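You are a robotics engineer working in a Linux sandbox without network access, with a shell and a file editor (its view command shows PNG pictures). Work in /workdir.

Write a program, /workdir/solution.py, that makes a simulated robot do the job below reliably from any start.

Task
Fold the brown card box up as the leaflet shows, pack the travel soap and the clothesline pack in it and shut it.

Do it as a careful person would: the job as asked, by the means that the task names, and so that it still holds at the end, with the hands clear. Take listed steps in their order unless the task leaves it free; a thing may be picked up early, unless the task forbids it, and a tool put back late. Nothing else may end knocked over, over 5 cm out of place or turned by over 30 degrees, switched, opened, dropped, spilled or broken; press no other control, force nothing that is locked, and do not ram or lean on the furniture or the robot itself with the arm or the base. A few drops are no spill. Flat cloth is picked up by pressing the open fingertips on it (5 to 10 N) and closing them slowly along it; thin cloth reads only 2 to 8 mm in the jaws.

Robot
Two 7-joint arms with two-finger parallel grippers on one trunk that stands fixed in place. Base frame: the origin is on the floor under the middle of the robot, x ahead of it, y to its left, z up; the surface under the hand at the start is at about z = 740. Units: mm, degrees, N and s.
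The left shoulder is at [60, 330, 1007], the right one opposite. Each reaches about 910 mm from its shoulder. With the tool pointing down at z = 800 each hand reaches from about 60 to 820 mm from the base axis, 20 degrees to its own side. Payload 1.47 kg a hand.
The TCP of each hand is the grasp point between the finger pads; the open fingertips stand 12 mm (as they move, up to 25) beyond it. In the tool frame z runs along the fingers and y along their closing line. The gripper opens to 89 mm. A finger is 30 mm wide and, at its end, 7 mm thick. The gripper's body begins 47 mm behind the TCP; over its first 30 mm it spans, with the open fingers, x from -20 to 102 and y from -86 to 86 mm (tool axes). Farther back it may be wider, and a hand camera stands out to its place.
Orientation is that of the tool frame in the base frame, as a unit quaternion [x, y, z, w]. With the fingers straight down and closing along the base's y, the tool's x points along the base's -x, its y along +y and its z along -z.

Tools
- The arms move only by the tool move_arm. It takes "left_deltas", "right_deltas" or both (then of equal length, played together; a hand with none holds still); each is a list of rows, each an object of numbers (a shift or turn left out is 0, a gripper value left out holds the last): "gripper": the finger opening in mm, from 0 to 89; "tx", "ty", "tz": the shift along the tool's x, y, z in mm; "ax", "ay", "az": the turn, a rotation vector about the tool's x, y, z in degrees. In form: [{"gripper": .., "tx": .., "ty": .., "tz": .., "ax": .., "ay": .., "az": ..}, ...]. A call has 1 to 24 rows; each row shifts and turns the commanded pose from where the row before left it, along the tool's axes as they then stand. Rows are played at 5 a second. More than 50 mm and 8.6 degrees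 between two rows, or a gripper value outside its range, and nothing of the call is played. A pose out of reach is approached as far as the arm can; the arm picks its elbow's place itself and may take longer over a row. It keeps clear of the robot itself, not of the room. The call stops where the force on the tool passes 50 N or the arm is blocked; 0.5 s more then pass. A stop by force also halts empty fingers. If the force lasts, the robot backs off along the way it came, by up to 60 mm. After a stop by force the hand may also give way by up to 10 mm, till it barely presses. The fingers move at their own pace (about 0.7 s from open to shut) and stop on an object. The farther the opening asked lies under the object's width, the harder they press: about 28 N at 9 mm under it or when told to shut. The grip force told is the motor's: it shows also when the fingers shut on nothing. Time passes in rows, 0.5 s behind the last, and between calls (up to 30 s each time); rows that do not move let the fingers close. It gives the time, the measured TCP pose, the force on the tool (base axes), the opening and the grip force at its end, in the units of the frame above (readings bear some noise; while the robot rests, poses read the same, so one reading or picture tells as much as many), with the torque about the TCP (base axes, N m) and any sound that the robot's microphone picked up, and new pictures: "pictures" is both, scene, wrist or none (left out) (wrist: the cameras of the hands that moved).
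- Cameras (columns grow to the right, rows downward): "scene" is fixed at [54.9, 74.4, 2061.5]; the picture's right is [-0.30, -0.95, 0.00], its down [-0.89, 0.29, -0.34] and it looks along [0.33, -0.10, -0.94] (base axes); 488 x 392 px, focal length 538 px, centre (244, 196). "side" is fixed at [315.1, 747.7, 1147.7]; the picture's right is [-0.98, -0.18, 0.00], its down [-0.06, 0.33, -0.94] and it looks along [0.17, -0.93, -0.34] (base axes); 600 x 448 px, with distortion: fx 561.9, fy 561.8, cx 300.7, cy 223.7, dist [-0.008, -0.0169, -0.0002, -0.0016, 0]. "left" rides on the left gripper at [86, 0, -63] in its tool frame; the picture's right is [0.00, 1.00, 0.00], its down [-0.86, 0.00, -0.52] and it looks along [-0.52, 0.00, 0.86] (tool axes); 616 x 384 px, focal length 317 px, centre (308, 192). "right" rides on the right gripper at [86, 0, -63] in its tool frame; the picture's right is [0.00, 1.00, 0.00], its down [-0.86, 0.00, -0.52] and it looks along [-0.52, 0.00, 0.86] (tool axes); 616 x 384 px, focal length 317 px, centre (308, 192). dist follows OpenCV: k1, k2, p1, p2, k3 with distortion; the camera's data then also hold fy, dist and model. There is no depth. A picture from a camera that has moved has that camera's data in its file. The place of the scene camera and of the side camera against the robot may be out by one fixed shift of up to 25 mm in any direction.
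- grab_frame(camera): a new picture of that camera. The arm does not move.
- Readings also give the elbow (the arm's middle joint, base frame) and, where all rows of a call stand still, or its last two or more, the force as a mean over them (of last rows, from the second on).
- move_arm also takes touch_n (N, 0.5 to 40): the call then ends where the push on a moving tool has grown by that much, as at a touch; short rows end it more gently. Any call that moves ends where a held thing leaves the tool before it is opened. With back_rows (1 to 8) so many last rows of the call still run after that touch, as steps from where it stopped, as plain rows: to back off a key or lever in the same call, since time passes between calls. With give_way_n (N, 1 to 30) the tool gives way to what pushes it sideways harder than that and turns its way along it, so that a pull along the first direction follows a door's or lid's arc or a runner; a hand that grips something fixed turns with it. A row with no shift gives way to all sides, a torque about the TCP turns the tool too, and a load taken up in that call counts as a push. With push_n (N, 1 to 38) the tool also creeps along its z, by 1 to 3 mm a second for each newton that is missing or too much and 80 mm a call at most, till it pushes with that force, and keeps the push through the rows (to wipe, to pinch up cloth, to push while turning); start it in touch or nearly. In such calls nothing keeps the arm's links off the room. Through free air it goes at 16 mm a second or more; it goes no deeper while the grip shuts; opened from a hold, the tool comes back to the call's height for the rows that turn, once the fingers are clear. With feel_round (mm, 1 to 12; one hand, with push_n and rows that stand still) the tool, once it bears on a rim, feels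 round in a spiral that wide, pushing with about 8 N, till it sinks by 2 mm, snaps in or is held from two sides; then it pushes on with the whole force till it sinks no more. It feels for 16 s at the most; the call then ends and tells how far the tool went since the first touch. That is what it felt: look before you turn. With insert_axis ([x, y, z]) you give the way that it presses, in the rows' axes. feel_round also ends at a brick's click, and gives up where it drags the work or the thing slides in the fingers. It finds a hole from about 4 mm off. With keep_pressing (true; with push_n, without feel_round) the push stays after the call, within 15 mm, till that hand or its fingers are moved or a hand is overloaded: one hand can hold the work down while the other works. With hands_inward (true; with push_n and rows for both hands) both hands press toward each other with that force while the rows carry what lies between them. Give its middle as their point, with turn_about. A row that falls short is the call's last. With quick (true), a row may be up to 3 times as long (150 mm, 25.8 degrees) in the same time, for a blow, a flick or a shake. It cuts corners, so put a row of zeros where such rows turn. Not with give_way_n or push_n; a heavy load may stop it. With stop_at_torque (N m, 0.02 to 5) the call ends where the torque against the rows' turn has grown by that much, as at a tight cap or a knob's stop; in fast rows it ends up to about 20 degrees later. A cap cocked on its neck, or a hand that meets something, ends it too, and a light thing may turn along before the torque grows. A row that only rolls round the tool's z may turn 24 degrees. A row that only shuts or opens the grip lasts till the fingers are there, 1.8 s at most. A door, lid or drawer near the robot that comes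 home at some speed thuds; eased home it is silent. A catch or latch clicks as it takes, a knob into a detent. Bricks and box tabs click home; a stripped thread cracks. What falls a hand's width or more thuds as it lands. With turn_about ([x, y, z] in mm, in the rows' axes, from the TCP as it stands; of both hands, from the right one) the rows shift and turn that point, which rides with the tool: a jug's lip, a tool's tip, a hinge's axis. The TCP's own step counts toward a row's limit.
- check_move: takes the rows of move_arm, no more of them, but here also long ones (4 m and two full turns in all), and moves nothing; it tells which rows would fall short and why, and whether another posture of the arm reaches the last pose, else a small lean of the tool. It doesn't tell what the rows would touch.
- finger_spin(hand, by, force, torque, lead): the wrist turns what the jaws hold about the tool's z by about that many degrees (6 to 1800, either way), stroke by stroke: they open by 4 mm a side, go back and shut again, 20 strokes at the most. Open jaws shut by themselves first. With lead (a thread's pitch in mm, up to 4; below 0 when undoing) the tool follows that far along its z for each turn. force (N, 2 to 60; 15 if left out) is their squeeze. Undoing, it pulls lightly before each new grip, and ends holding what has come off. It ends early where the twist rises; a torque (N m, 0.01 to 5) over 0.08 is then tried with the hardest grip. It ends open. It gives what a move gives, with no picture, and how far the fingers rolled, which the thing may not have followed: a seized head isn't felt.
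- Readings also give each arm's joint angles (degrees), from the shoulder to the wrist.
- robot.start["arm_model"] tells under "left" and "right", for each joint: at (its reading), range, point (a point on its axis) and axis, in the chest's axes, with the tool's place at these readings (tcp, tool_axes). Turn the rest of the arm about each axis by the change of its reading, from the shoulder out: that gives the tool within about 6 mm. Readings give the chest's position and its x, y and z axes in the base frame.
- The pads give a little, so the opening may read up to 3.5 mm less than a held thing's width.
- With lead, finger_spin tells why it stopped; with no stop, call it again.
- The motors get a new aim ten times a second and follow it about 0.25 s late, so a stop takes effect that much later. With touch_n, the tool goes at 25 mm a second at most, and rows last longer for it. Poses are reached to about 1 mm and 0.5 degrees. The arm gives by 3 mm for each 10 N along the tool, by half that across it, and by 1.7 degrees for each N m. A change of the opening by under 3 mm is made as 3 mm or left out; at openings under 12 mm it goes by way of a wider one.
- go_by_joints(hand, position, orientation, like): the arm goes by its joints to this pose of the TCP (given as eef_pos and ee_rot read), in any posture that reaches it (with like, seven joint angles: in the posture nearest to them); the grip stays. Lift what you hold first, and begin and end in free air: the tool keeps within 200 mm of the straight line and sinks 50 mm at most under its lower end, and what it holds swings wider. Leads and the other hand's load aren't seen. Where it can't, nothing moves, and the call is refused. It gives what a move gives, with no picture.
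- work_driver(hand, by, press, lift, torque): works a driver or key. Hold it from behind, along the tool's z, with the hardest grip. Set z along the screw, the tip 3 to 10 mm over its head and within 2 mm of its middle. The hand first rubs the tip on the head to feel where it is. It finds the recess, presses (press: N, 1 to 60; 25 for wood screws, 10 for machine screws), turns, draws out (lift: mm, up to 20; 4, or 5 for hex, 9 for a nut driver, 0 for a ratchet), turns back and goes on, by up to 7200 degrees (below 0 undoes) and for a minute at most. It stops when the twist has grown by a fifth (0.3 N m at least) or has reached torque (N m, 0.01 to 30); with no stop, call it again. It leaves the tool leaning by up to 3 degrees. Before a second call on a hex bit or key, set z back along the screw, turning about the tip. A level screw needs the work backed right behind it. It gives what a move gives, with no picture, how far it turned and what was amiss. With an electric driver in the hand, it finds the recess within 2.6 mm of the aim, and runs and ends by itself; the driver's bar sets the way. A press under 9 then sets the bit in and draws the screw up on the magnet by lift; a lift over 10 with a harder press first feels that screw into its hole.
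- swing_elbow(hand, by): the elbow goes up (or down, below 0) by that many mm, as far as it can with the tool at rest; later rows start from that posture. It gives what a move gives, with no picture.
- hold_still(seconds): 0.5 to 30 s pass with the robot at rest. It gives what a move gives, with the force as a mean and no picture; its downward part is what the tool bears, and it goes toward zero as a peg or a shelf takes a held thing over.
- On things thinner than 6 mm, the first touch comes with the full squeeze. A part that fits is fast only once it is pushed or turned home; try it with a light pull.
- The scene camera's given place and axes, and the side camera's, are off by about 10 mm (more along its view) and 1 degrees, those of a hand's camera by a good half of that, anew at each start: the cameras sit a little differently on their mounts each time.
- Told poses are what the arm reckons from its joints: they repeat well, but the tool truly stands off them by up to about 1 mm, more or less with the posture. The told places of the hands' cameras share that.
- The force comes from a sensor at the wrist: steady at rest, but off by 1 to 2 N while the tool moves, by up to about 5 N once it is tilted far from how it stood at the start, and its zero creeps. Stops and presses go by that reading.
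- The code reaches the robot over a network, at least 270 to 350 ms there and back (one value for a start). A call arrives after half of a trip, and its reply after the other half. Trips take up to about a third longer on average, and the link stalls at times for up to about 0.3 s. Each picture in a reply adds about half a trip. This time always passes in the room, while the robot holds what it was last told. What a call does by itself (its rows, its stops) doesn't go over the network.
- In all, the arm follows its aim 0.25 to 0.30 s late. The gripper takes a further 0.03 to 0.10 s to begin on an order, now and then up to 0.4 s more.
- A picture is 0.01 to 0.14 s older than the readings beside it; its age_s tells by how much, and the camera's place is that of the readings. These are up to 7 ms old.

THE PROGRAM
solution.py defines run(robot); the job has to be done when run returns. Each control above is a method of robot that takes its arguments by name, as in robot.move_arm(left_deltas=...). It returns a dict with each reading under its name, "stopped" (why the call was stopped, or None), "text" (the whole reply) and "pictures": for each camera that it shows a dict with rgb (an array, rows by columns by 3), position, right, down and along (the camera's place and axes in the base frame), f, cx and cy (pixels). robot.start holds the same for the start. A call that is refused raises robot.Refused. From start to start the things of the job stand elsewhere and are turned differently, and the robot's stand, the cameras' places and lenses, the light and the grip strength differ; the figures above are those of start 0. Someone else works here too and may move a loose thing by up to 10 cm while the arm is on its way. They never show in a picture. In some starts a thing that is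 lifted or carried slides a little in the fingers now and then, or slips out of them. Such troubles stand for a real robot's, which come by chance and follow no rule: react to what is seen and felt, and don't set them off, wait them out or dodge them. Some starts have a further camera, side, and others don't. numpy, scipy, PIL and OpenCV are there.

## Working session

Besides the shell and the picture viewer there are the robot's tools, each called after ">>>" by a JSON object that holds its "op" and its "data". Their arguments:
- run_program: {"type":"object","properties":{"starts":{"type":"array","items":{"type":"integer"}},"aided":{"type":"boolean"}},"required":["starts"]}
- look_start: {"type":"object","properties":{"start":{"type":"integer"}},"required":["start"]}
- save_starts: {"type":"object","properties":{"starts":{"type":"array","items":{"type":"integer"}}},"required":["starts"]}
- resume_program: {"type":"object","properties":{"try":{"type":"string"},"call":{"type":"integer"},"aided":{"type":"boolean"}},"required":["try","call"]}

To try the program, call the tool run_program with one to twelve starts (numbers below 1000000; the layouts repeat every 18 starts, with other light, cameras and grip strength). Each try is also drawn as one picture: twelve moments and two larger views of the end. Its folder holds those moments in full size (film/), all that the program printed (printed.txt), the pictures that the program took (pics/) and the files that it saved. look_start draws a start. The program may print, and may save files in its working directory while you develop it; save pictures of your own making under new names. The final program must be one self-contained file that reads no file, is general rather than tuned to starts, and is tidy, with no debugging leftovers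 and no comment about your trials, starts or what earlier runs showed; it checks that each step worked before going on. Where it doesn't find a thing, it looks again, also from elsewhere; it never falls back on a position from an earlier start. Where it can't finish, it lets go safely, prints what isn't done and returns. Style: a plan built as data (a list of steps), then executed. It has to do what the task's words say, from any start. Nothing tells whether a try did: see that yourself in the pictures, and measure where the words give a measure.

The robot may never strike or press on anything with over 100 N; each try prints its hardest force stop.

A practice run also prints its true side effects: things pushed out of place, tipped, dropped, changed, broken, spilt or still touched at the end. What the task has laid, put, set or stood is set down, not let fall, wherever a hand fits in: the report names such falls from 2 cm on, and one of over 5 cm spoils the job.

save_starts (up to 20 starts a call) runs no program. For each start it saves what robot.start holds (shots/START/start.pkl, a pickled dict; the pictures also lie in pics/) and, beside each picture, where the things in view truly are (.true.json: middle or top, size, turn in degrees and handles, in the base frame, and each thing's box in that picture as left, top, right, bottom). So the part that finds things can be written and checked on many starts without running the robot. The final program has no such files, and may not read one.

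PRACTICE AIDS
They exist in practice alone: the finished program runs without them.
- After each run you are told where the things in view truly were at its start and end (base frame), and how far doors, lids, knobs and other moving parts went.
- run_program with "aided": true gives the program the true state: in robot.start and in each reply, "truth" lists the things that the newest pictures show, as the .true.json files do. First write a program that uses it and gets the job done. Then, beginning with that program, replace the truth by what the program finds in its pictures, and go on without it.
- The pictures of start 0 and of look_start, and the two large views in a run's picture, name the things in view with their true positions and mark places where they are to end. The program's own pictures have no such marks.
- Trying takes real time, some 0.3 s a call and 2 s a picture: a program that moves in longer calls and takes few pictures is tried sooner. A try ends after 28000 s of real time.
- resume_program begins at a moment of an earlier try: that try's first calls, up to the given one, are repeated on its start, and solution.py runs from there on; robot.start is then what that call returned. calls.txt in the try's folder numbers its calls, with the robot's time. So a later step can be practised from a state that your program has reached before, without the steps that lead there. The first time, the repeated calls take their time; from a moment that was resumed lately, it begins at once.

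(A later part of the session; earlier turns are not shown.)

```bash
cd /workdir && wc -l dev/*.py solution.py
```

```text
    30 dev/box.py
    75 dev/harness.py
   346 dev/job.py
    28 dev/layouts.py
    68 dev/lib0.py
   103 dev/model.py
   322 dev/motion.py
   271 dev/moves.py
    13 dev/rect.py
    11 dev/shots.py
   763 dev/sol_030.py
     3 dev/sub.py
   245 dev/vision.py
    22 dev/vision_truth.py
    78 dev/vt.py
  1392 solution.py
  3770 total
```

```bash
cd /workdir && cat dev/motion.py dev/box.py
```

```text
"""Folds the card box as its leaflet shows, packs the soap and the clothesline in it and shuts it."""
from collections import namedtuple
from contextlib import suppress

import cv2
import numpy as np
from scipy import ndimage
from scipy.optimize import least_squares
from scipy.spatial import ConvexHull
from scipy.spatial.transform import Rotation

# ---------------------------------------------------------------- geometry


def vec(*a):
    return np.array(a, float)


def unit(v):
    return np.asarray(v, float) / np.linalg.norm(v)


def sin(deg):
    return np.sin(np.radians(deg))


def cos(deg):
    return np.cos(np.radians(deg))


def atan(y, x):
    return np.degrees(np.arctan2(y, x))


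def wrap(deg, period=360):
    return (deg + period / 2) % period - period / 2


def turn(rotvec):
    return Rotation.from_rotvec(rotvec, degrees=True).as_matrix()


def rotvec(R):
    return Rotation.from_matrix(R).as_rotvec(degrees=True)


X, Y, Z = np.eye(3)


def aim(fingers, camera):
    """Tool axes with the fingers along one direction and the camera towards another."""
    z = unit(fingers)
    x = unit(camera - z * (camera @ z))
    return np.column_stack([x, np.cross(z, x), z])


def lean(towards, deg):
    """Direction of fingers that point down from a hand leaning towards a side."""
    return -towards * sin(deg) - Z * cos(deg)


class Frame:
    """A place on the table: origin and turn about the vertical."""

    def __init__(self, origin, yaw):
        self.origin, self.yaw, self.axes = np.array(origin, float), float(yaw), turn(Z * yaw)

    def world(self, p):
        return self.origin + np.asarray(p, float) @ self.axes.T

    def local(self, p):
        return (np.asarray(p, float) - self.origin) @ self.axes

    def moved(self, x, y, yaw):
        return Frame(self.world((x, y, 0)), self.yaw + yaw)

    def near(self, other, mm, deg):
        return np.linalg.norm(self.origin - other.origin) < mm and abs(wrap(self.yaw - other.yaw)) < deg


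class Failed(Exception):
    """A step did not work."""


class Slipped(Failed):
    """What was between the fingers has left them."""


# ---------------------------------------------------------------- the arms

FINGER_WIDTH, TIP_THICK, TIP_LENGTH, FINGER_THICK = 30.0, 7.0, 10.5, 13.0
WIDE_OPEN, ROWS_A_CALL = 89.0, 24


def fingertips(opening=0.0):
    """The point between the fingertips in the tool frame; the linkage moves it as the jaws open."""
    return vec(0, 0, np.sqrt(55 ** 2 - (opening / 2 - 9) ** 2) - 29.9)


class Chain:
    """Kinematics of one arm."""

    def __init__(self, start, side):
        model = start["arm_model"][side]
        origin, axes = np.array(start["chest position"]), np.array(start["chest axes"]).T
        self.zero = np.array(model["at"])
        self.points = np.array(model["point"]) @ axes.T + origin
        self.axes = np.array([unit(a) for a in model["axis"]]) @ axes.T
        self.tcp = axes @ model["tcp"] + origin
        self.tool = turn(rotvec(axes @ np.array(model["tool_axes"]).T))

    def forward(self, q):
        R, t, points, axes = np.eye(3), np.zeros(3), [], []
        for point, axis, step in zip(self.points, self.axes, turn(self.axes * (q - self.zero)[:, None])):
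            points.append(R @ point + t)
            axes.append(R @ axis)
            t, R = t + R @ (point - step @ point), R @ step
        return R @ self.tcp + t, R @ self.tool, np.array(points), np.array(axes)

    def inverse(self, p, R, q, steps=8):
        """Joints near q for a pose, drawn towards an upright elbow; the last joint may run past its stop."""
        q = np.array(q, float)
        for _ in range(steps):
            at, tool, points, axes = self.forward(q)
            J = np.vstack([np.cross(axes, at - points).T / 300, axes.T])
            back = J.T @ np.linalg.inv(J @ J.T + 1e-3 * np.eye(6))
            dq = back @ np.r_[(p - at) / 300, np.radians(rotvec(R @ tool.T))]
            dq -= (np.eye(7) - back @ J) @ (np.radians(q) * vec(0, 0, 0.3, 0, 0.1, 0, 0))
            q += np.degrees(dq * min(1, 0.4 / max(np.abs(dq).max(), 1e-9)))
        return q


class Arm:
    """One arm. Places are those of a point on the tool, in a frame on the table."""

    def __init__(self, rig, side):
        self.rig, self.side, self.sign = rig, side, 1 if side == "left" else -1
        self.chain = Chain(rig.start, side)
        self.frame, self.point = Frame((0, 0, 0), 0), fingertips()
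        self.zero, self.preload = np.zeros(3), None
        self.sync()

    def read(self, name):
        return np.array(self.rig.state[f"{self.side}_{name}"])

    def pose(self):
        return self.read("eef_pos"), Rotation.from_quat(self.read("ee_rot")).as_matrix()

    def sync(self):
        self.p, self.R = self.pose()

    def use(self, frame, point=None):
        self.frame, self.point = frame, fingertips() if point is None else point

    def at(self):
        p, R = self.pose()
        return self.frame.local(p + R @ self.point)

    def aimed(self):
        return self.frame.local(self.p + self.R @ self.point)

    def axes(self):
        return self.frame.axes.T @ self.R

    def tare(self):
        self.zero = self.read("wrist_force")

    def force(self):
        """The force on the tool since the last tare."""
        return (self.read("wrist_force") - self.zero) @ self.frame.axes

    def rows(self, place, axes, grip, step, fast_turn=8.0):
        """Rows from the commanded pose to the next one; the wrist rolls the way its stop allows."""
        R0, p0 = self.R, self.p + self.R @ self.point
        R1, p1 = R0 if axes is None else self.frame.axes @ axes, self.frame.world(place)
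        normal = np.cross(R0[:, 2], R1[:, 2])
        swing = normal * atan(np.linalg.norm(normal), R0[:, 2] @ R1[:, 2]) / max(np.linalg.norm(normal), 1e-9)
        rest = (turn(swing) @ R0).T @ R1
        roll = atan(rest[1, 0], rest[0, 0])

        def pose(part):
            R = turn(swing * part) @ R0 @ turn(Z * roll * part)
            return p0 + (p1 - p0) * part - R @ self.point, R

        if abs(roll) > 30:
            q = self.read("joint angles")
            for part in np.linspace(0, 1, 7)[1:]:
                q = self.chain.inverse(*pose(part), q)
            if abs(q[6]) > 180:
                roll += 360 * np.sign(q[6]) * self.sign
        count = int(np.ceil(max(np.linalg.norm(p1 - p0) / step, np.hypot(np.linalg.norm(swing), roll) / fast_turn, 1)))
        rows = []
        for i in range(1, count + 1):
            p, R = pose(i / count)
            values = np.r_[self.R.T @ (p - self.p), rotvec(self.R.T @ R)]
            rows.append(dict(zip(("tx", "ty", "tz", "ax", "ay", "az"), map(float, values))))
            if grip is not None:
                rows[-1]["gripper"] = float(grip)
            self.p, self.R = p, R
        return rows

    def play(self, rows, **options):
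        """Plays rows; tells whether a touch that was asked for ended them."""
        for i in range(0, len(rows), ROWS_A_CALL):
            reply = self.rig.do("move_arm", **{f"{self.side}_deltas": rows[i:i + ROWS_A_CALL]}, **options)
            if reply["stopped"] or "out of reach" in reply["text"]:
                short = np.linalg.norm(self.pose()[0] - self.p)
                self.sync()
                if reply["stopped"] and "as was asked" in reply["stopped"]:
                    return True
                if reply["stopped"] and "left the tool" in reply["stopped"]:
                    raise Slipped(f"the {self.side} hand lost its hold")
                if reply["stopped"] or short > 6:
                    raise Failed(f"the {self.side} arm fell short: {reply['stopped'] or 'out of reach'}")
        return False

    def route(self, way, step, grip=None):
        """Rows through a list of (place, tool axes or None) or (place, tool axes or None, opening)."""
        return [row for place, axes, *opening in way for row in self.rows(place, axes, opening[0] if opening else grip, step)]

    def follow(self, way, step=40.0, grip=None, **options):
        return self.play(self.route(way, step, grip), **options)

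    def insist(self, way, step):
        """Follows waypoints one by one, also where card that the jaws brush past counts as lost."""
        for point in way:
            for _ in range(4):
                try:
                    self.follow([point], step)
                    break
                except Slipped:
                    continue

    def go(self, place, axes=None, **options):
        return self.follow([(place, axes)], **options)

    def shift(self, by, **options):
        return self.go(self.aimed() + by, **options)

    def grip(self, opening):
        self.play([{"gripper": float(opening)}])

    def over(self, place, axes, height, grip=None):
        """Goes up to a clear height and across to stand above a place."""
        self.sync()
        here = self.aimed()
        if here[2] < height - 5:
            self.go(vec(here[0], here[1], height), step=20)
        self.go(vec(place[0], place[1], max(height, place[2])), axes, grip=grip)

    def travel(self, place, axes, height, grip=None):
        """Goes over a place and feels its way down to it."""
        self.over(place, axes, height, grip)
        self.tare()
        if self.aimed()[2] > place[2] + 1 and self.go(place, step=10, touch_n=6):
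            raise Failed(f"the {self.side} hand met something on its way down")

    def settle(self, place, tries=2, within=0.8, only=(1, 1, 1)):
        """Corrects the command till the tool, loaded or not, stands at a place."""
        for _ in range(tries):
            miss = (place - self.at()) * only
            if np.linalg.norm(miss) < within:
                break
            self.shift(miss * min(1, 10 / np.linalg.norm(miss)), step=4)

    def give(self, force):
        """How far a fingertip gives way to a force; a push towards the shoulder also lowers it."""
        out = unit((self.at() - self.frame.local(self.chain.points[0])) * (1, 1, 0))
        return 0.52 * force + 0.12 * out * (force @ out) + 0.3 * (out * force[2] + Z * (force @ out))

    def bear(self, force, by=0.0):
        """Moves a fingertip that is in touch, and sets the force on it."""
        self.shift(by - self.give(force - self.force()), step=5)

    def press(self, newtons, shift=(0, 0, 0), rows=5):
        """Presses straight down, and goes on pressing while the other hand works; tells whether the press holds."""
        step = dict(zip(("tx", "ty", "tz"), map(float, self.R.T @ self.frame.axes @ shift / rows)))
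        reply = self.rig.do("move_arm", **{f"{self.side}_deltas": [step] * rows + [{}] * 2}, push_n=float(newtons),
                            keep_pressing=True, insert_axis=[float(v) for v in -self.R[2]])
        self.preload = np.zeros(3) if reply["stopped"] else vec(*shift) + (0 if self.preload is None else self.preload)
        self.sync()
        return not reply["stopped"]

    def ease(self):
        """Takes a press back the way it was built up, so that nothing is dragged."""
        self.sync()
        free = self.aimed() - self.preload + Z * self.force()[2] * 0.65
        self.follow([(free, None), (free + Z * 15, None)], step=6)
        self.preload = None
        self.sync()


class Rig:
    """The robot, its latest readings and the clicks heard so far."""

    def __init__(self, robot):
        self.robot, self.start, self.state, self.clicks = robot, robot.start, robot.start, 0
        self.left, self.right = self.arms = Arm(self, "left"), Arm(self, "right")

    def do(self, call, **arguments):
        try:
            reply = getattr(self.robot, call)(**arguments)
        except self.robot.Refused as refusal:
            self.left.sync()
            self.right.sync()
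            raise Failed(f"the robot refused a call: {refusal}") from refusal
        self.clicks += sum(line.count("click") for line in reply["text"].splitlines() if line.startswith("heard"))
        if "left_eef_pos" in reply:
            self.state = reply
        return reply

    def together(self, ways, step=40.0, grip=None):
        """Both hands go through their waypoints at once."""
        both = [arm.route(way, step, grip) for arm, way in zip(self.arms, ways)]
        count = max(map(len, both))
        left, right = (rows + [{}] * (count - len(rows)) for rows in both)
        for i in range(0, count, ROWS_A_CALL):
            reply = self.do("move_arm", left_deltas=left[i:i + ROWS_A_CALL], right_deltas=right[i:i + ROWS_A_CALL])
            if reply["stopped"] or "out of reach" in reply["text"]:
                self.left.sync()
                self.right.sync()
                raise Failed(f"the arms fell short: {reply['stopped'] or 'out of reach'}")


# ---------------------------------------------------------------- the box
# Box frame: origin on the table under the middle of the floor, y towards the lid, z up.

TABLE, CARD = 740.0, 3.0
HALF_X, HALF_Y, SIDE, EAR_Y, SLOT_Y = 81.5, 86.5, 58.0, 83.3, -79.7
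FRONT = (57.9, 6.8, 56.8)                   # front wall, wall top, inner wall
BACK, LID, FLAP, WING_X, WING = 58.3, 163.0, 49.5, 77.0, 49.5
LID_Y, FLAP_Y = HALF_Y + BACK, HALF_Y + BACK + LID
HANDS = {1: "right", -1: "left"}


class Crease:
    """A level crease, and the panels beyond it as they turn up."""

    def __init__(self, at, out, lengths):
        self.at, self.out, self.lengths = vec(*at, CARD / 2), out, np.atleast_1d(lengths)

    def ray(self, angle):
        return self.out * cos(angle) + Z * sin(angle)

    def edge(self, angles, short=0.0):
        """The last panel's edge, or a place short of it, with the creases at these angles."""
        totals = np.cumsum(angles)
        return self.at + sum(n * self.ray(a) for n, a in zip(self.lengths, totals)) - short * self.ray(totals[-1])

    def back(self, angles, short):
        """A place on the last panel's outer face."""
        return self.edge(angles, short) + CARD / 2 * self.ray(np.sum(angles) - 90)
```

```bash
cd /workdir && cat dev/moves.py
```

```text
# ---------------------------------------------------------------- moves on the card

HOLD = 30.0                     # newtons with which one hand holds the card down
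WALL_GRIP = vec(0, -83, 40)     # where the left hand takes the rolled front wall
FRONT_CREASE = Crease((0, -HALF_Y), -Y, FRONT)
LID_CREASE = Crease((0, HALF_Y), Y, (BACK, LID))


def sprung(angle):
    """The angle at which a crease comes to rest after it has been bent so far."""
    return max(0.57 * (angle - 13.5), 0)


def drag(rig, box, goal, spots):
    """Both hands, standing above their spots, press on the flat card and slide it over the table."""
    shift, yaw = box.local(goal.origin), wrap(goal.yaw - box.yaw)
    count = int(np.ceil(max(np.linalg.norm(shift) / 8, abs(yaw) / 2, 1)))
    for arm, (spot, camera) in zip(rig.arms, spots):
        arm.use(box)
        arm.travel(vec(*spot, 14), aim(-Z, camera), 90, grip=0)
    path = [(0, 6), (0, 1), (0, -4), (0, -4)] + [(i / count, -4) for i in range(count + 1)] + [(1, -4), (1, 0), (1, 5), (1, 20)]
    rig.together([[(turn(Z * yaw * part) @ vec(*spot, z) + shift * part, turn(Z * yaw * part) @ aim(-Z, camera))
                   for part, z in path] for spot, camera in spots], step=np.inf)


def hold_down(arm, box, spot, side, tilt):
    """Sets the shut fingers on the card, the hand leaning to one side, and presses."""
    arm.use(box, fingertips() + X * 12)
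    arm.travel(vec(*spot, 14), aim(lean(side, tilt), side), 85, grip=0)
    arm.tare()
    arm.go(vec(*spot, 0), step=4)
    arm.press(14)
    brace(arm, np.zeros(3))


def brace(arm, against):
    """Presses hard, and sideways against a push that is to come; an arm that gives way too far presses less."""
    hold = HOLD
    for _ in range(6):
        force = arm.force()
        miss = against + force * (1, 1, 0)
        if force[2] > hold - 6 and np.linalg.norm(miss) < 3:
            return
        if not arm.press(hold, (0.45 * miss - arm.give(Z * (hold - force[2]))) * (1, 1, 0)):
            hold -= 3
    if arm.force()[2] < HOLD / 2:
        raise Failed("the card is not held down")


def flank(out, camera):
    """The lower edge of the shut fingers' flank that faces the box."""
    return fingertips() + Y * np.sign(-out @ aim(-Z, camera)[:, 1]) * TIP_THICK


def stroke(arm, crease, camera, push, upto=57):
    """Pushes a finger's flank against a flat panel's edge and takes the edge up by friction.

    Gives the last angle at which the edge was felt."""
    out, edge = crease.out, crease.edge([0])
    foot = edge * (1, 1, 0)
    arm.follow([(foot + out * 16 + Z * max(arm.aimed()[2], 8), aim(lean(out, -3), camera)), (foot + out * 12 + Z * 8, None)], step=20)
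    arm.tare()
    arm.bear(Z * 5, foot + out * 10 - arm.at())
    for _ in range(4):
        if abs(arm.force()[2] - 5) < 2.5:
            break
        arm.bear(Z * 5)
    arm.bear(Z * 6 + out * 6, out * ((foot - arm.at()) @ out))
    for _ in range(5):
        if np.linalg.norm(arm.force() - Z * 4 - out * push) < 2.5:
            break
        arm.bear(Z * 4 + out * push)
    slack, felt = arm.at() - edge, 0.0
    for _ in range(15):
        chord, force = arm.at() - slack - crease.at, arm.force()
        angle, radius = atan(chord[2], chord @ out), np.hypot(chord[2], chord @ out)
        if force @ out < 1.5:
            break
        felt = angle
        if angle > upto - 6:
            break
        ahead = min(angle + 6 + angle / 3, upto)
        lift = max(-force @ crease.ray(angle + 90), 0)
        arm.bear(push * crease.ray(ahead) - lift * crease.ray(ahead + 90), radius * (crease.ray(ahead) - crease.ray(angle)))
    return felt


def get_under(arm, crease, camera, push, flat):
    """Sets a finger down before a panel's edge; a flat panel is first bent till that edge stays clear of the table."""
    clear = (crease.edge([0]) + crease.out * 16) * (1, 1, 0)
    arm.use(arm.frame, flank(crease.out, camera))
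    arm.travel(clear + Z * (25 if flat else 4), aim(-Z, camera), 100, grip=0)
    if not flat:
        return sprung(57)
    for _ in range(4):
        felt = stroke(arm, crease, camera, push)
        if felt > 40:
            arm.follow([(clear + Z * arm.aimed()[2], aim(-Z, camera)), (clear + Z * 4, None)], step=20)
            return sprung(felt)
    raise Failed("a panel could not be lifted off the table")


def scoop(arm, crease, steps):
    """The fingertip's way for taking a raised edge on with the thick of the finger: (shape, force) for each step."""
    below = crease.out * (FINGER_THICK - TIP_THICK) - Z * (crease.edge(steps[0][0])[2] - 4)
    return [(crease.edge(shape) + below - arm.give(crease.out * force), None) for shape, force in steps]


def fold_panel(arm, crease, camera, slide, over, seconds, tilt, flat):
    """Folds a panel so far over that it springs back to where it is wanted."""
    rest = get_under(arm, crease, camera, 13, flat)
    way = scoop(arm, crease, [([rest], 6), ([rest + 10], 6), ([47], 5), ([60], 4)])
    way += [(crease.back([a], np.interp(a, [75, 125], [18, 7])) + slide * (a > 80),
             aim(lean(crease.out, np.interp(a, [80, 110], [0, tilt])), camera)) for a in np.linspace(75, over, 8)]
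    arm.follow(way, step=8)
    arm.settle(way[-1][0], tries=1)
    arm.rig.do("hold_still", seconds=seconds)
    way = [crease.back([a], np.interp(a, [95, 125], [4.5, 7])) + slide for a in np.linspace(over, 90, 9)[1:]]
    arm.follow([(place, None) for place in way + [way[-1] + crease.out * 32]], step=7)


def fold_ear(arm, sx, sy, over):
    """Sweeps an ear of a standing side round its upright crease."""
    hinge = vec(sx * HALF_X, sy * EAR_Y, 0)

    def place(angle, gap=0.0):
        along, normal = vec(-sx * sin(angle), sy * cos(angle), 0), vec(sx * cos(angle), sy * sin(angle), 0)
        corner = vec(sx * FINGER_THICK * np.clip((90 - angle) / 12, -1, 1), sy * FINGER_WIDTH / 2 * np.clip(angle / 12, 0, 1), 0)
        reach = np.interp(angle, [0, 12, 78, 102, 130], [38, 34, 50, 32, 44])
        return hinge + along * reach + normal * (CARD / 2 + gap) + corner + Z * np.interp(angle, [70, 110], [20, 10])

    arm.travel(place(0, 38), aim(lean(Y * sy, 12), Y * sy), 90, grip=0)
    arm.follow([(place(a), None) for a in np.linspace(0, over, 16)], step=8)
    arm.rig.do("hold_still", seconds=5)
    arm.follow([(place(a) * (1, 1, 0) + Z * 10, None) for a in np.linspace(over, 65, 10)[1:]], step=10)


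def seat_ear(arm, sx, sy):
    """Presses a folded ear down on the floor, which draws its side upright."""
    above = vec(sx * 52, sy * (EAR_Y + 2), 80)
    arm.over(above, aim(-Z, Y * sy), 80, grip=0)
    arm.follow([(vec(sx * 48, above[1], 55), None), (above, None)], step=5)


def straddle(arm, shape, reach, gap, push):
    """Waypoint of the tool's centre with the open jaws across the front wall.

    One fingertip bears on the inner wall, so far beyond its crease; the other stands off the front wall by the gap."""
    slope = sum(shape)
    pad = FRONT_CREASE.back(shape, FRONT[2] - reach) - Y * np.interp(slope, [170, 190], [TIP_THICK, 0])
    opening = max(pad[1] + HALF_Y + CARD / 2 + gap, 0)
    return pad - Y * opening / 2 - arm.give(FRONT_CREASE.ray(slope - 90) * push) + fingertips(opening), None, opening


def roll_front(arm, flat):
    """Takes the front wall up, turns the inner wall over the ears and pinches the two together."""
    rest = get_under(arm, Crease((0, -HALF_Y - FRONT[0]), -Y, sum(FRONT[1:])), -X, 9, flat)
    way = scoop(arm, FRONT_CREASE, [((0, 0, rest), 2), ((4, 10, 32), 4), ((14, 13, 38), 4), ((35, 13, 40), 3)])
    way += [(FRONT_CREASE.back(shape, short) - Y * off, None)
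            for shape, short, off in (((55, 12, 40), 18, 3), ((72, 12, 40), 16, 0), ((90, 14, 40), 14, 0))]
    arm.follow(way, step=8)
    arm.use(arm.frame, np.zeros(3))
    here, (place, _, opening) = arm.aimed(), straddle(arm, (90, 14, 40), 42, 14, 0)
    arm.follow([(here + (place - here) * part, None, opening * part) for part in np.linspace(0.25, 1, 7)])
    arm.insist([straddle(arm, shape, reach, gap, 3) for shape, reach, gap in (
        ((90, 25, 45), 41, 14), ((90, 35, 55), 41, 14), ((90, 45, 65), 42, 8),
        ((90, 55, 72), 45, 2), ((90, 65, 75), 49, 1), ((90, 70, 78), 51, 0))], step=6)
    arm.insist([(vec(0, -HALF_Y - CARD / 2 + opening / 2, z) + fingertips(opening), None, opening)
                for opening, z in ((30, 16), (24, 17), (18, 19), (13, 22), (9, 24), (4, 24))], step=6)
    pinched = float(arm.read("width"))
    arm.insist([(arm.aimed() - Z * 8, None)], step=3)
    arm.grip(30)
    arm.insist([(arm.aimed() + Z * 70, None)], step=10)
    return pinched


def press_top(arm, x):
    """Presses the wall top down so that the inner wall's tabs enter their slots; gives the height reached."""
    arm.use(arm.frame)
    arm.travel(vec(x, -81, 70), aim(-Z, -X), 85, grip=0)
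    arm.tare()
    arm.go(vec(x, -81, 63), step=4)
    for force in (6, 14, 22, 30):
        arm.bear(Z * force)
    height = arm.at()[2]
    arm.go(vec(x, -81, 85), step=6)
    return height


def take_wall(arm, box):
    arm.use(box)
    arm.travel(WALL_GRIP, aim(-Z, -X), 90, grip=34)
    arm.grip(2)
    if not 6 < arm.read("width") < 13:
        raise Failed("the front wall is not between the fingers")


def leave_wall(arm):
    arm.grip(34)
    arm.sync()
    arm.shift(Z * 60, step=10)


def raise_back(rig, box, end):
    """Tips the box by its front wall to get a finger under the lid's end, and swings the back wall upright."""
    left, right = rig.arms
    crease, pivot, tip = Crease((0, HALF_Y), Y, end - HALF_Y - 24), vec(0, -HALF_Y, 0), turn(X * 11)
    right.use(box, fingertips() + X * FINGER_WIDTH / 2)
    right.travel(vec(0, 385, 30), aim(lean(Y, 55), -Y), 100, grip=0)
    left.go(pivot + tip @ (WALL_GRIP - pivot), tip @ aim(-Z, -X), step=4)
    right.go(vec(0, end - 21, 30), step=12)
    left.go(WALL_GRIP, aim(-Z, -X), step=4)
    angles = np.r_[np.linspace(10, 100, 10), np.linspace(90, 20, 8)]
    right.follow([(crease.back([a], 0), None) for a in angles] + [(vec(0, 390, 75), None)], step=25)


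def lay_lid(arm, box):
    """Presses the raised lid down on the table."""
    crease = Crease((0, HALF_Y), Y, 140)
    arm.use(box, fingertips() - X * FINGER_WIDTH / 2)
    arm.over(crease.edge([55]), aim(-Z, -Y), 220, grip=0)
    arm.go(crease.edge([55]), step=20)
    arm.follow([(crease.edge([a]) + Z * CARD / 2, None) for a in (45, 35, 25, 15, 5, 0, 10, 25, 40)], step=10)


def corner_hold(gap, back=0.0, opening=70.0):
    """Waypoint of the tool's centre with one fingertip behind the back wall and one on the lid, so many degrees open."""
    rear = vec(0, HALF_Y + CARD / 2 + back, np.interp(gap, [22, 35], [50, 64]))
    front = min((LID_CREASE.back((90, 90 - gap), LID - d) for d in np.arange(30, 100, 0.25)),
                key=lambda p: abs(np.linalg.norm(p - rear) - opening - TIP_THICK / 2))
    across = unit(front - rear)
    axes = aim(lean(Y, atan(across[2], -across[1])), -X)
    return rear + across * opening / 2 - axes @ fingertips(opening), axes, opening


def swing_lid(arm, box):
    """Swings the lid over from behind till its wings have entered the box and the flap hangs before the front wall."""
    arm.use(box)
    arm.travel(vec(0, 370, 45), aim(lean(Y, 65), -X), 150, grip=0)
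    shapes = ((25, 0), (40, 5), (55, 8), (70, 10), (85, 12), (90, 20), (90, 30), (90, 40), (90, 50))
    arm.follow([(vec(0, 260, 45), None)] + [
        (LID_CREASE.back(shape, 40) + LID_CREASE.ray(sum(shape) - 90) * 5, aim(lean(Y, np.interp(sum(shape), [45, 140], [65, 28])), -X))
        for shape in shapes], step=12)
    arm.use(box, np.zeros(3))
    here, (place, axes, opening) = arm.aimed(), corner_hold(35, 8)
    arm.follow([(here + (place - here) * part, axes, opening * part) for part in np.linspace(0.125, 1, 8)])
    arm.insist([corner_hold(gap, back) for gap, back in ((30, 8), (25, 6), (22, 4), (22, 0))], step=4)


def tuck_flap(left, right):
    """The left hand bends the flap in over the front wall while the right one lowers the lid."""
    left.follow([(vec(0, -120, 55), None), (vec(0, -118, 67), aim(lean(-Y, 12), -Y))], step=10)
    left.go(vec(0, -72, 67), step=4)
    right.insist([corner_hold(gap) for gap in (18, 14, 11)], step=3)
    left.follow([(vec(0, -100, 70), None), (vec(0, -110, 110), None)], step=6)
    right.insist([corner_hold(gap) for gap in (7, 4)], step=3)
    right.insist([(right.aimed() + by, None) for by in (vec(0, 6, 6), vec(0, 20, 40))], step=6)


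def press_lid(arm, box):
    """Presses the lid's front level with the walls; tells whether it went there freely."""
    level = vec(0, -58, CARD + BACK - 0.5)
    arm.use(box)
    arm.over(level, aim(-Z, -X), 110, grip=0)
    arm.tare()
    arm.go(level, step=5, touch_n=10)
    height = arm.at()[2]
    arm.shift(Z * 25, step=5)
    return height < level[2] + 3
```

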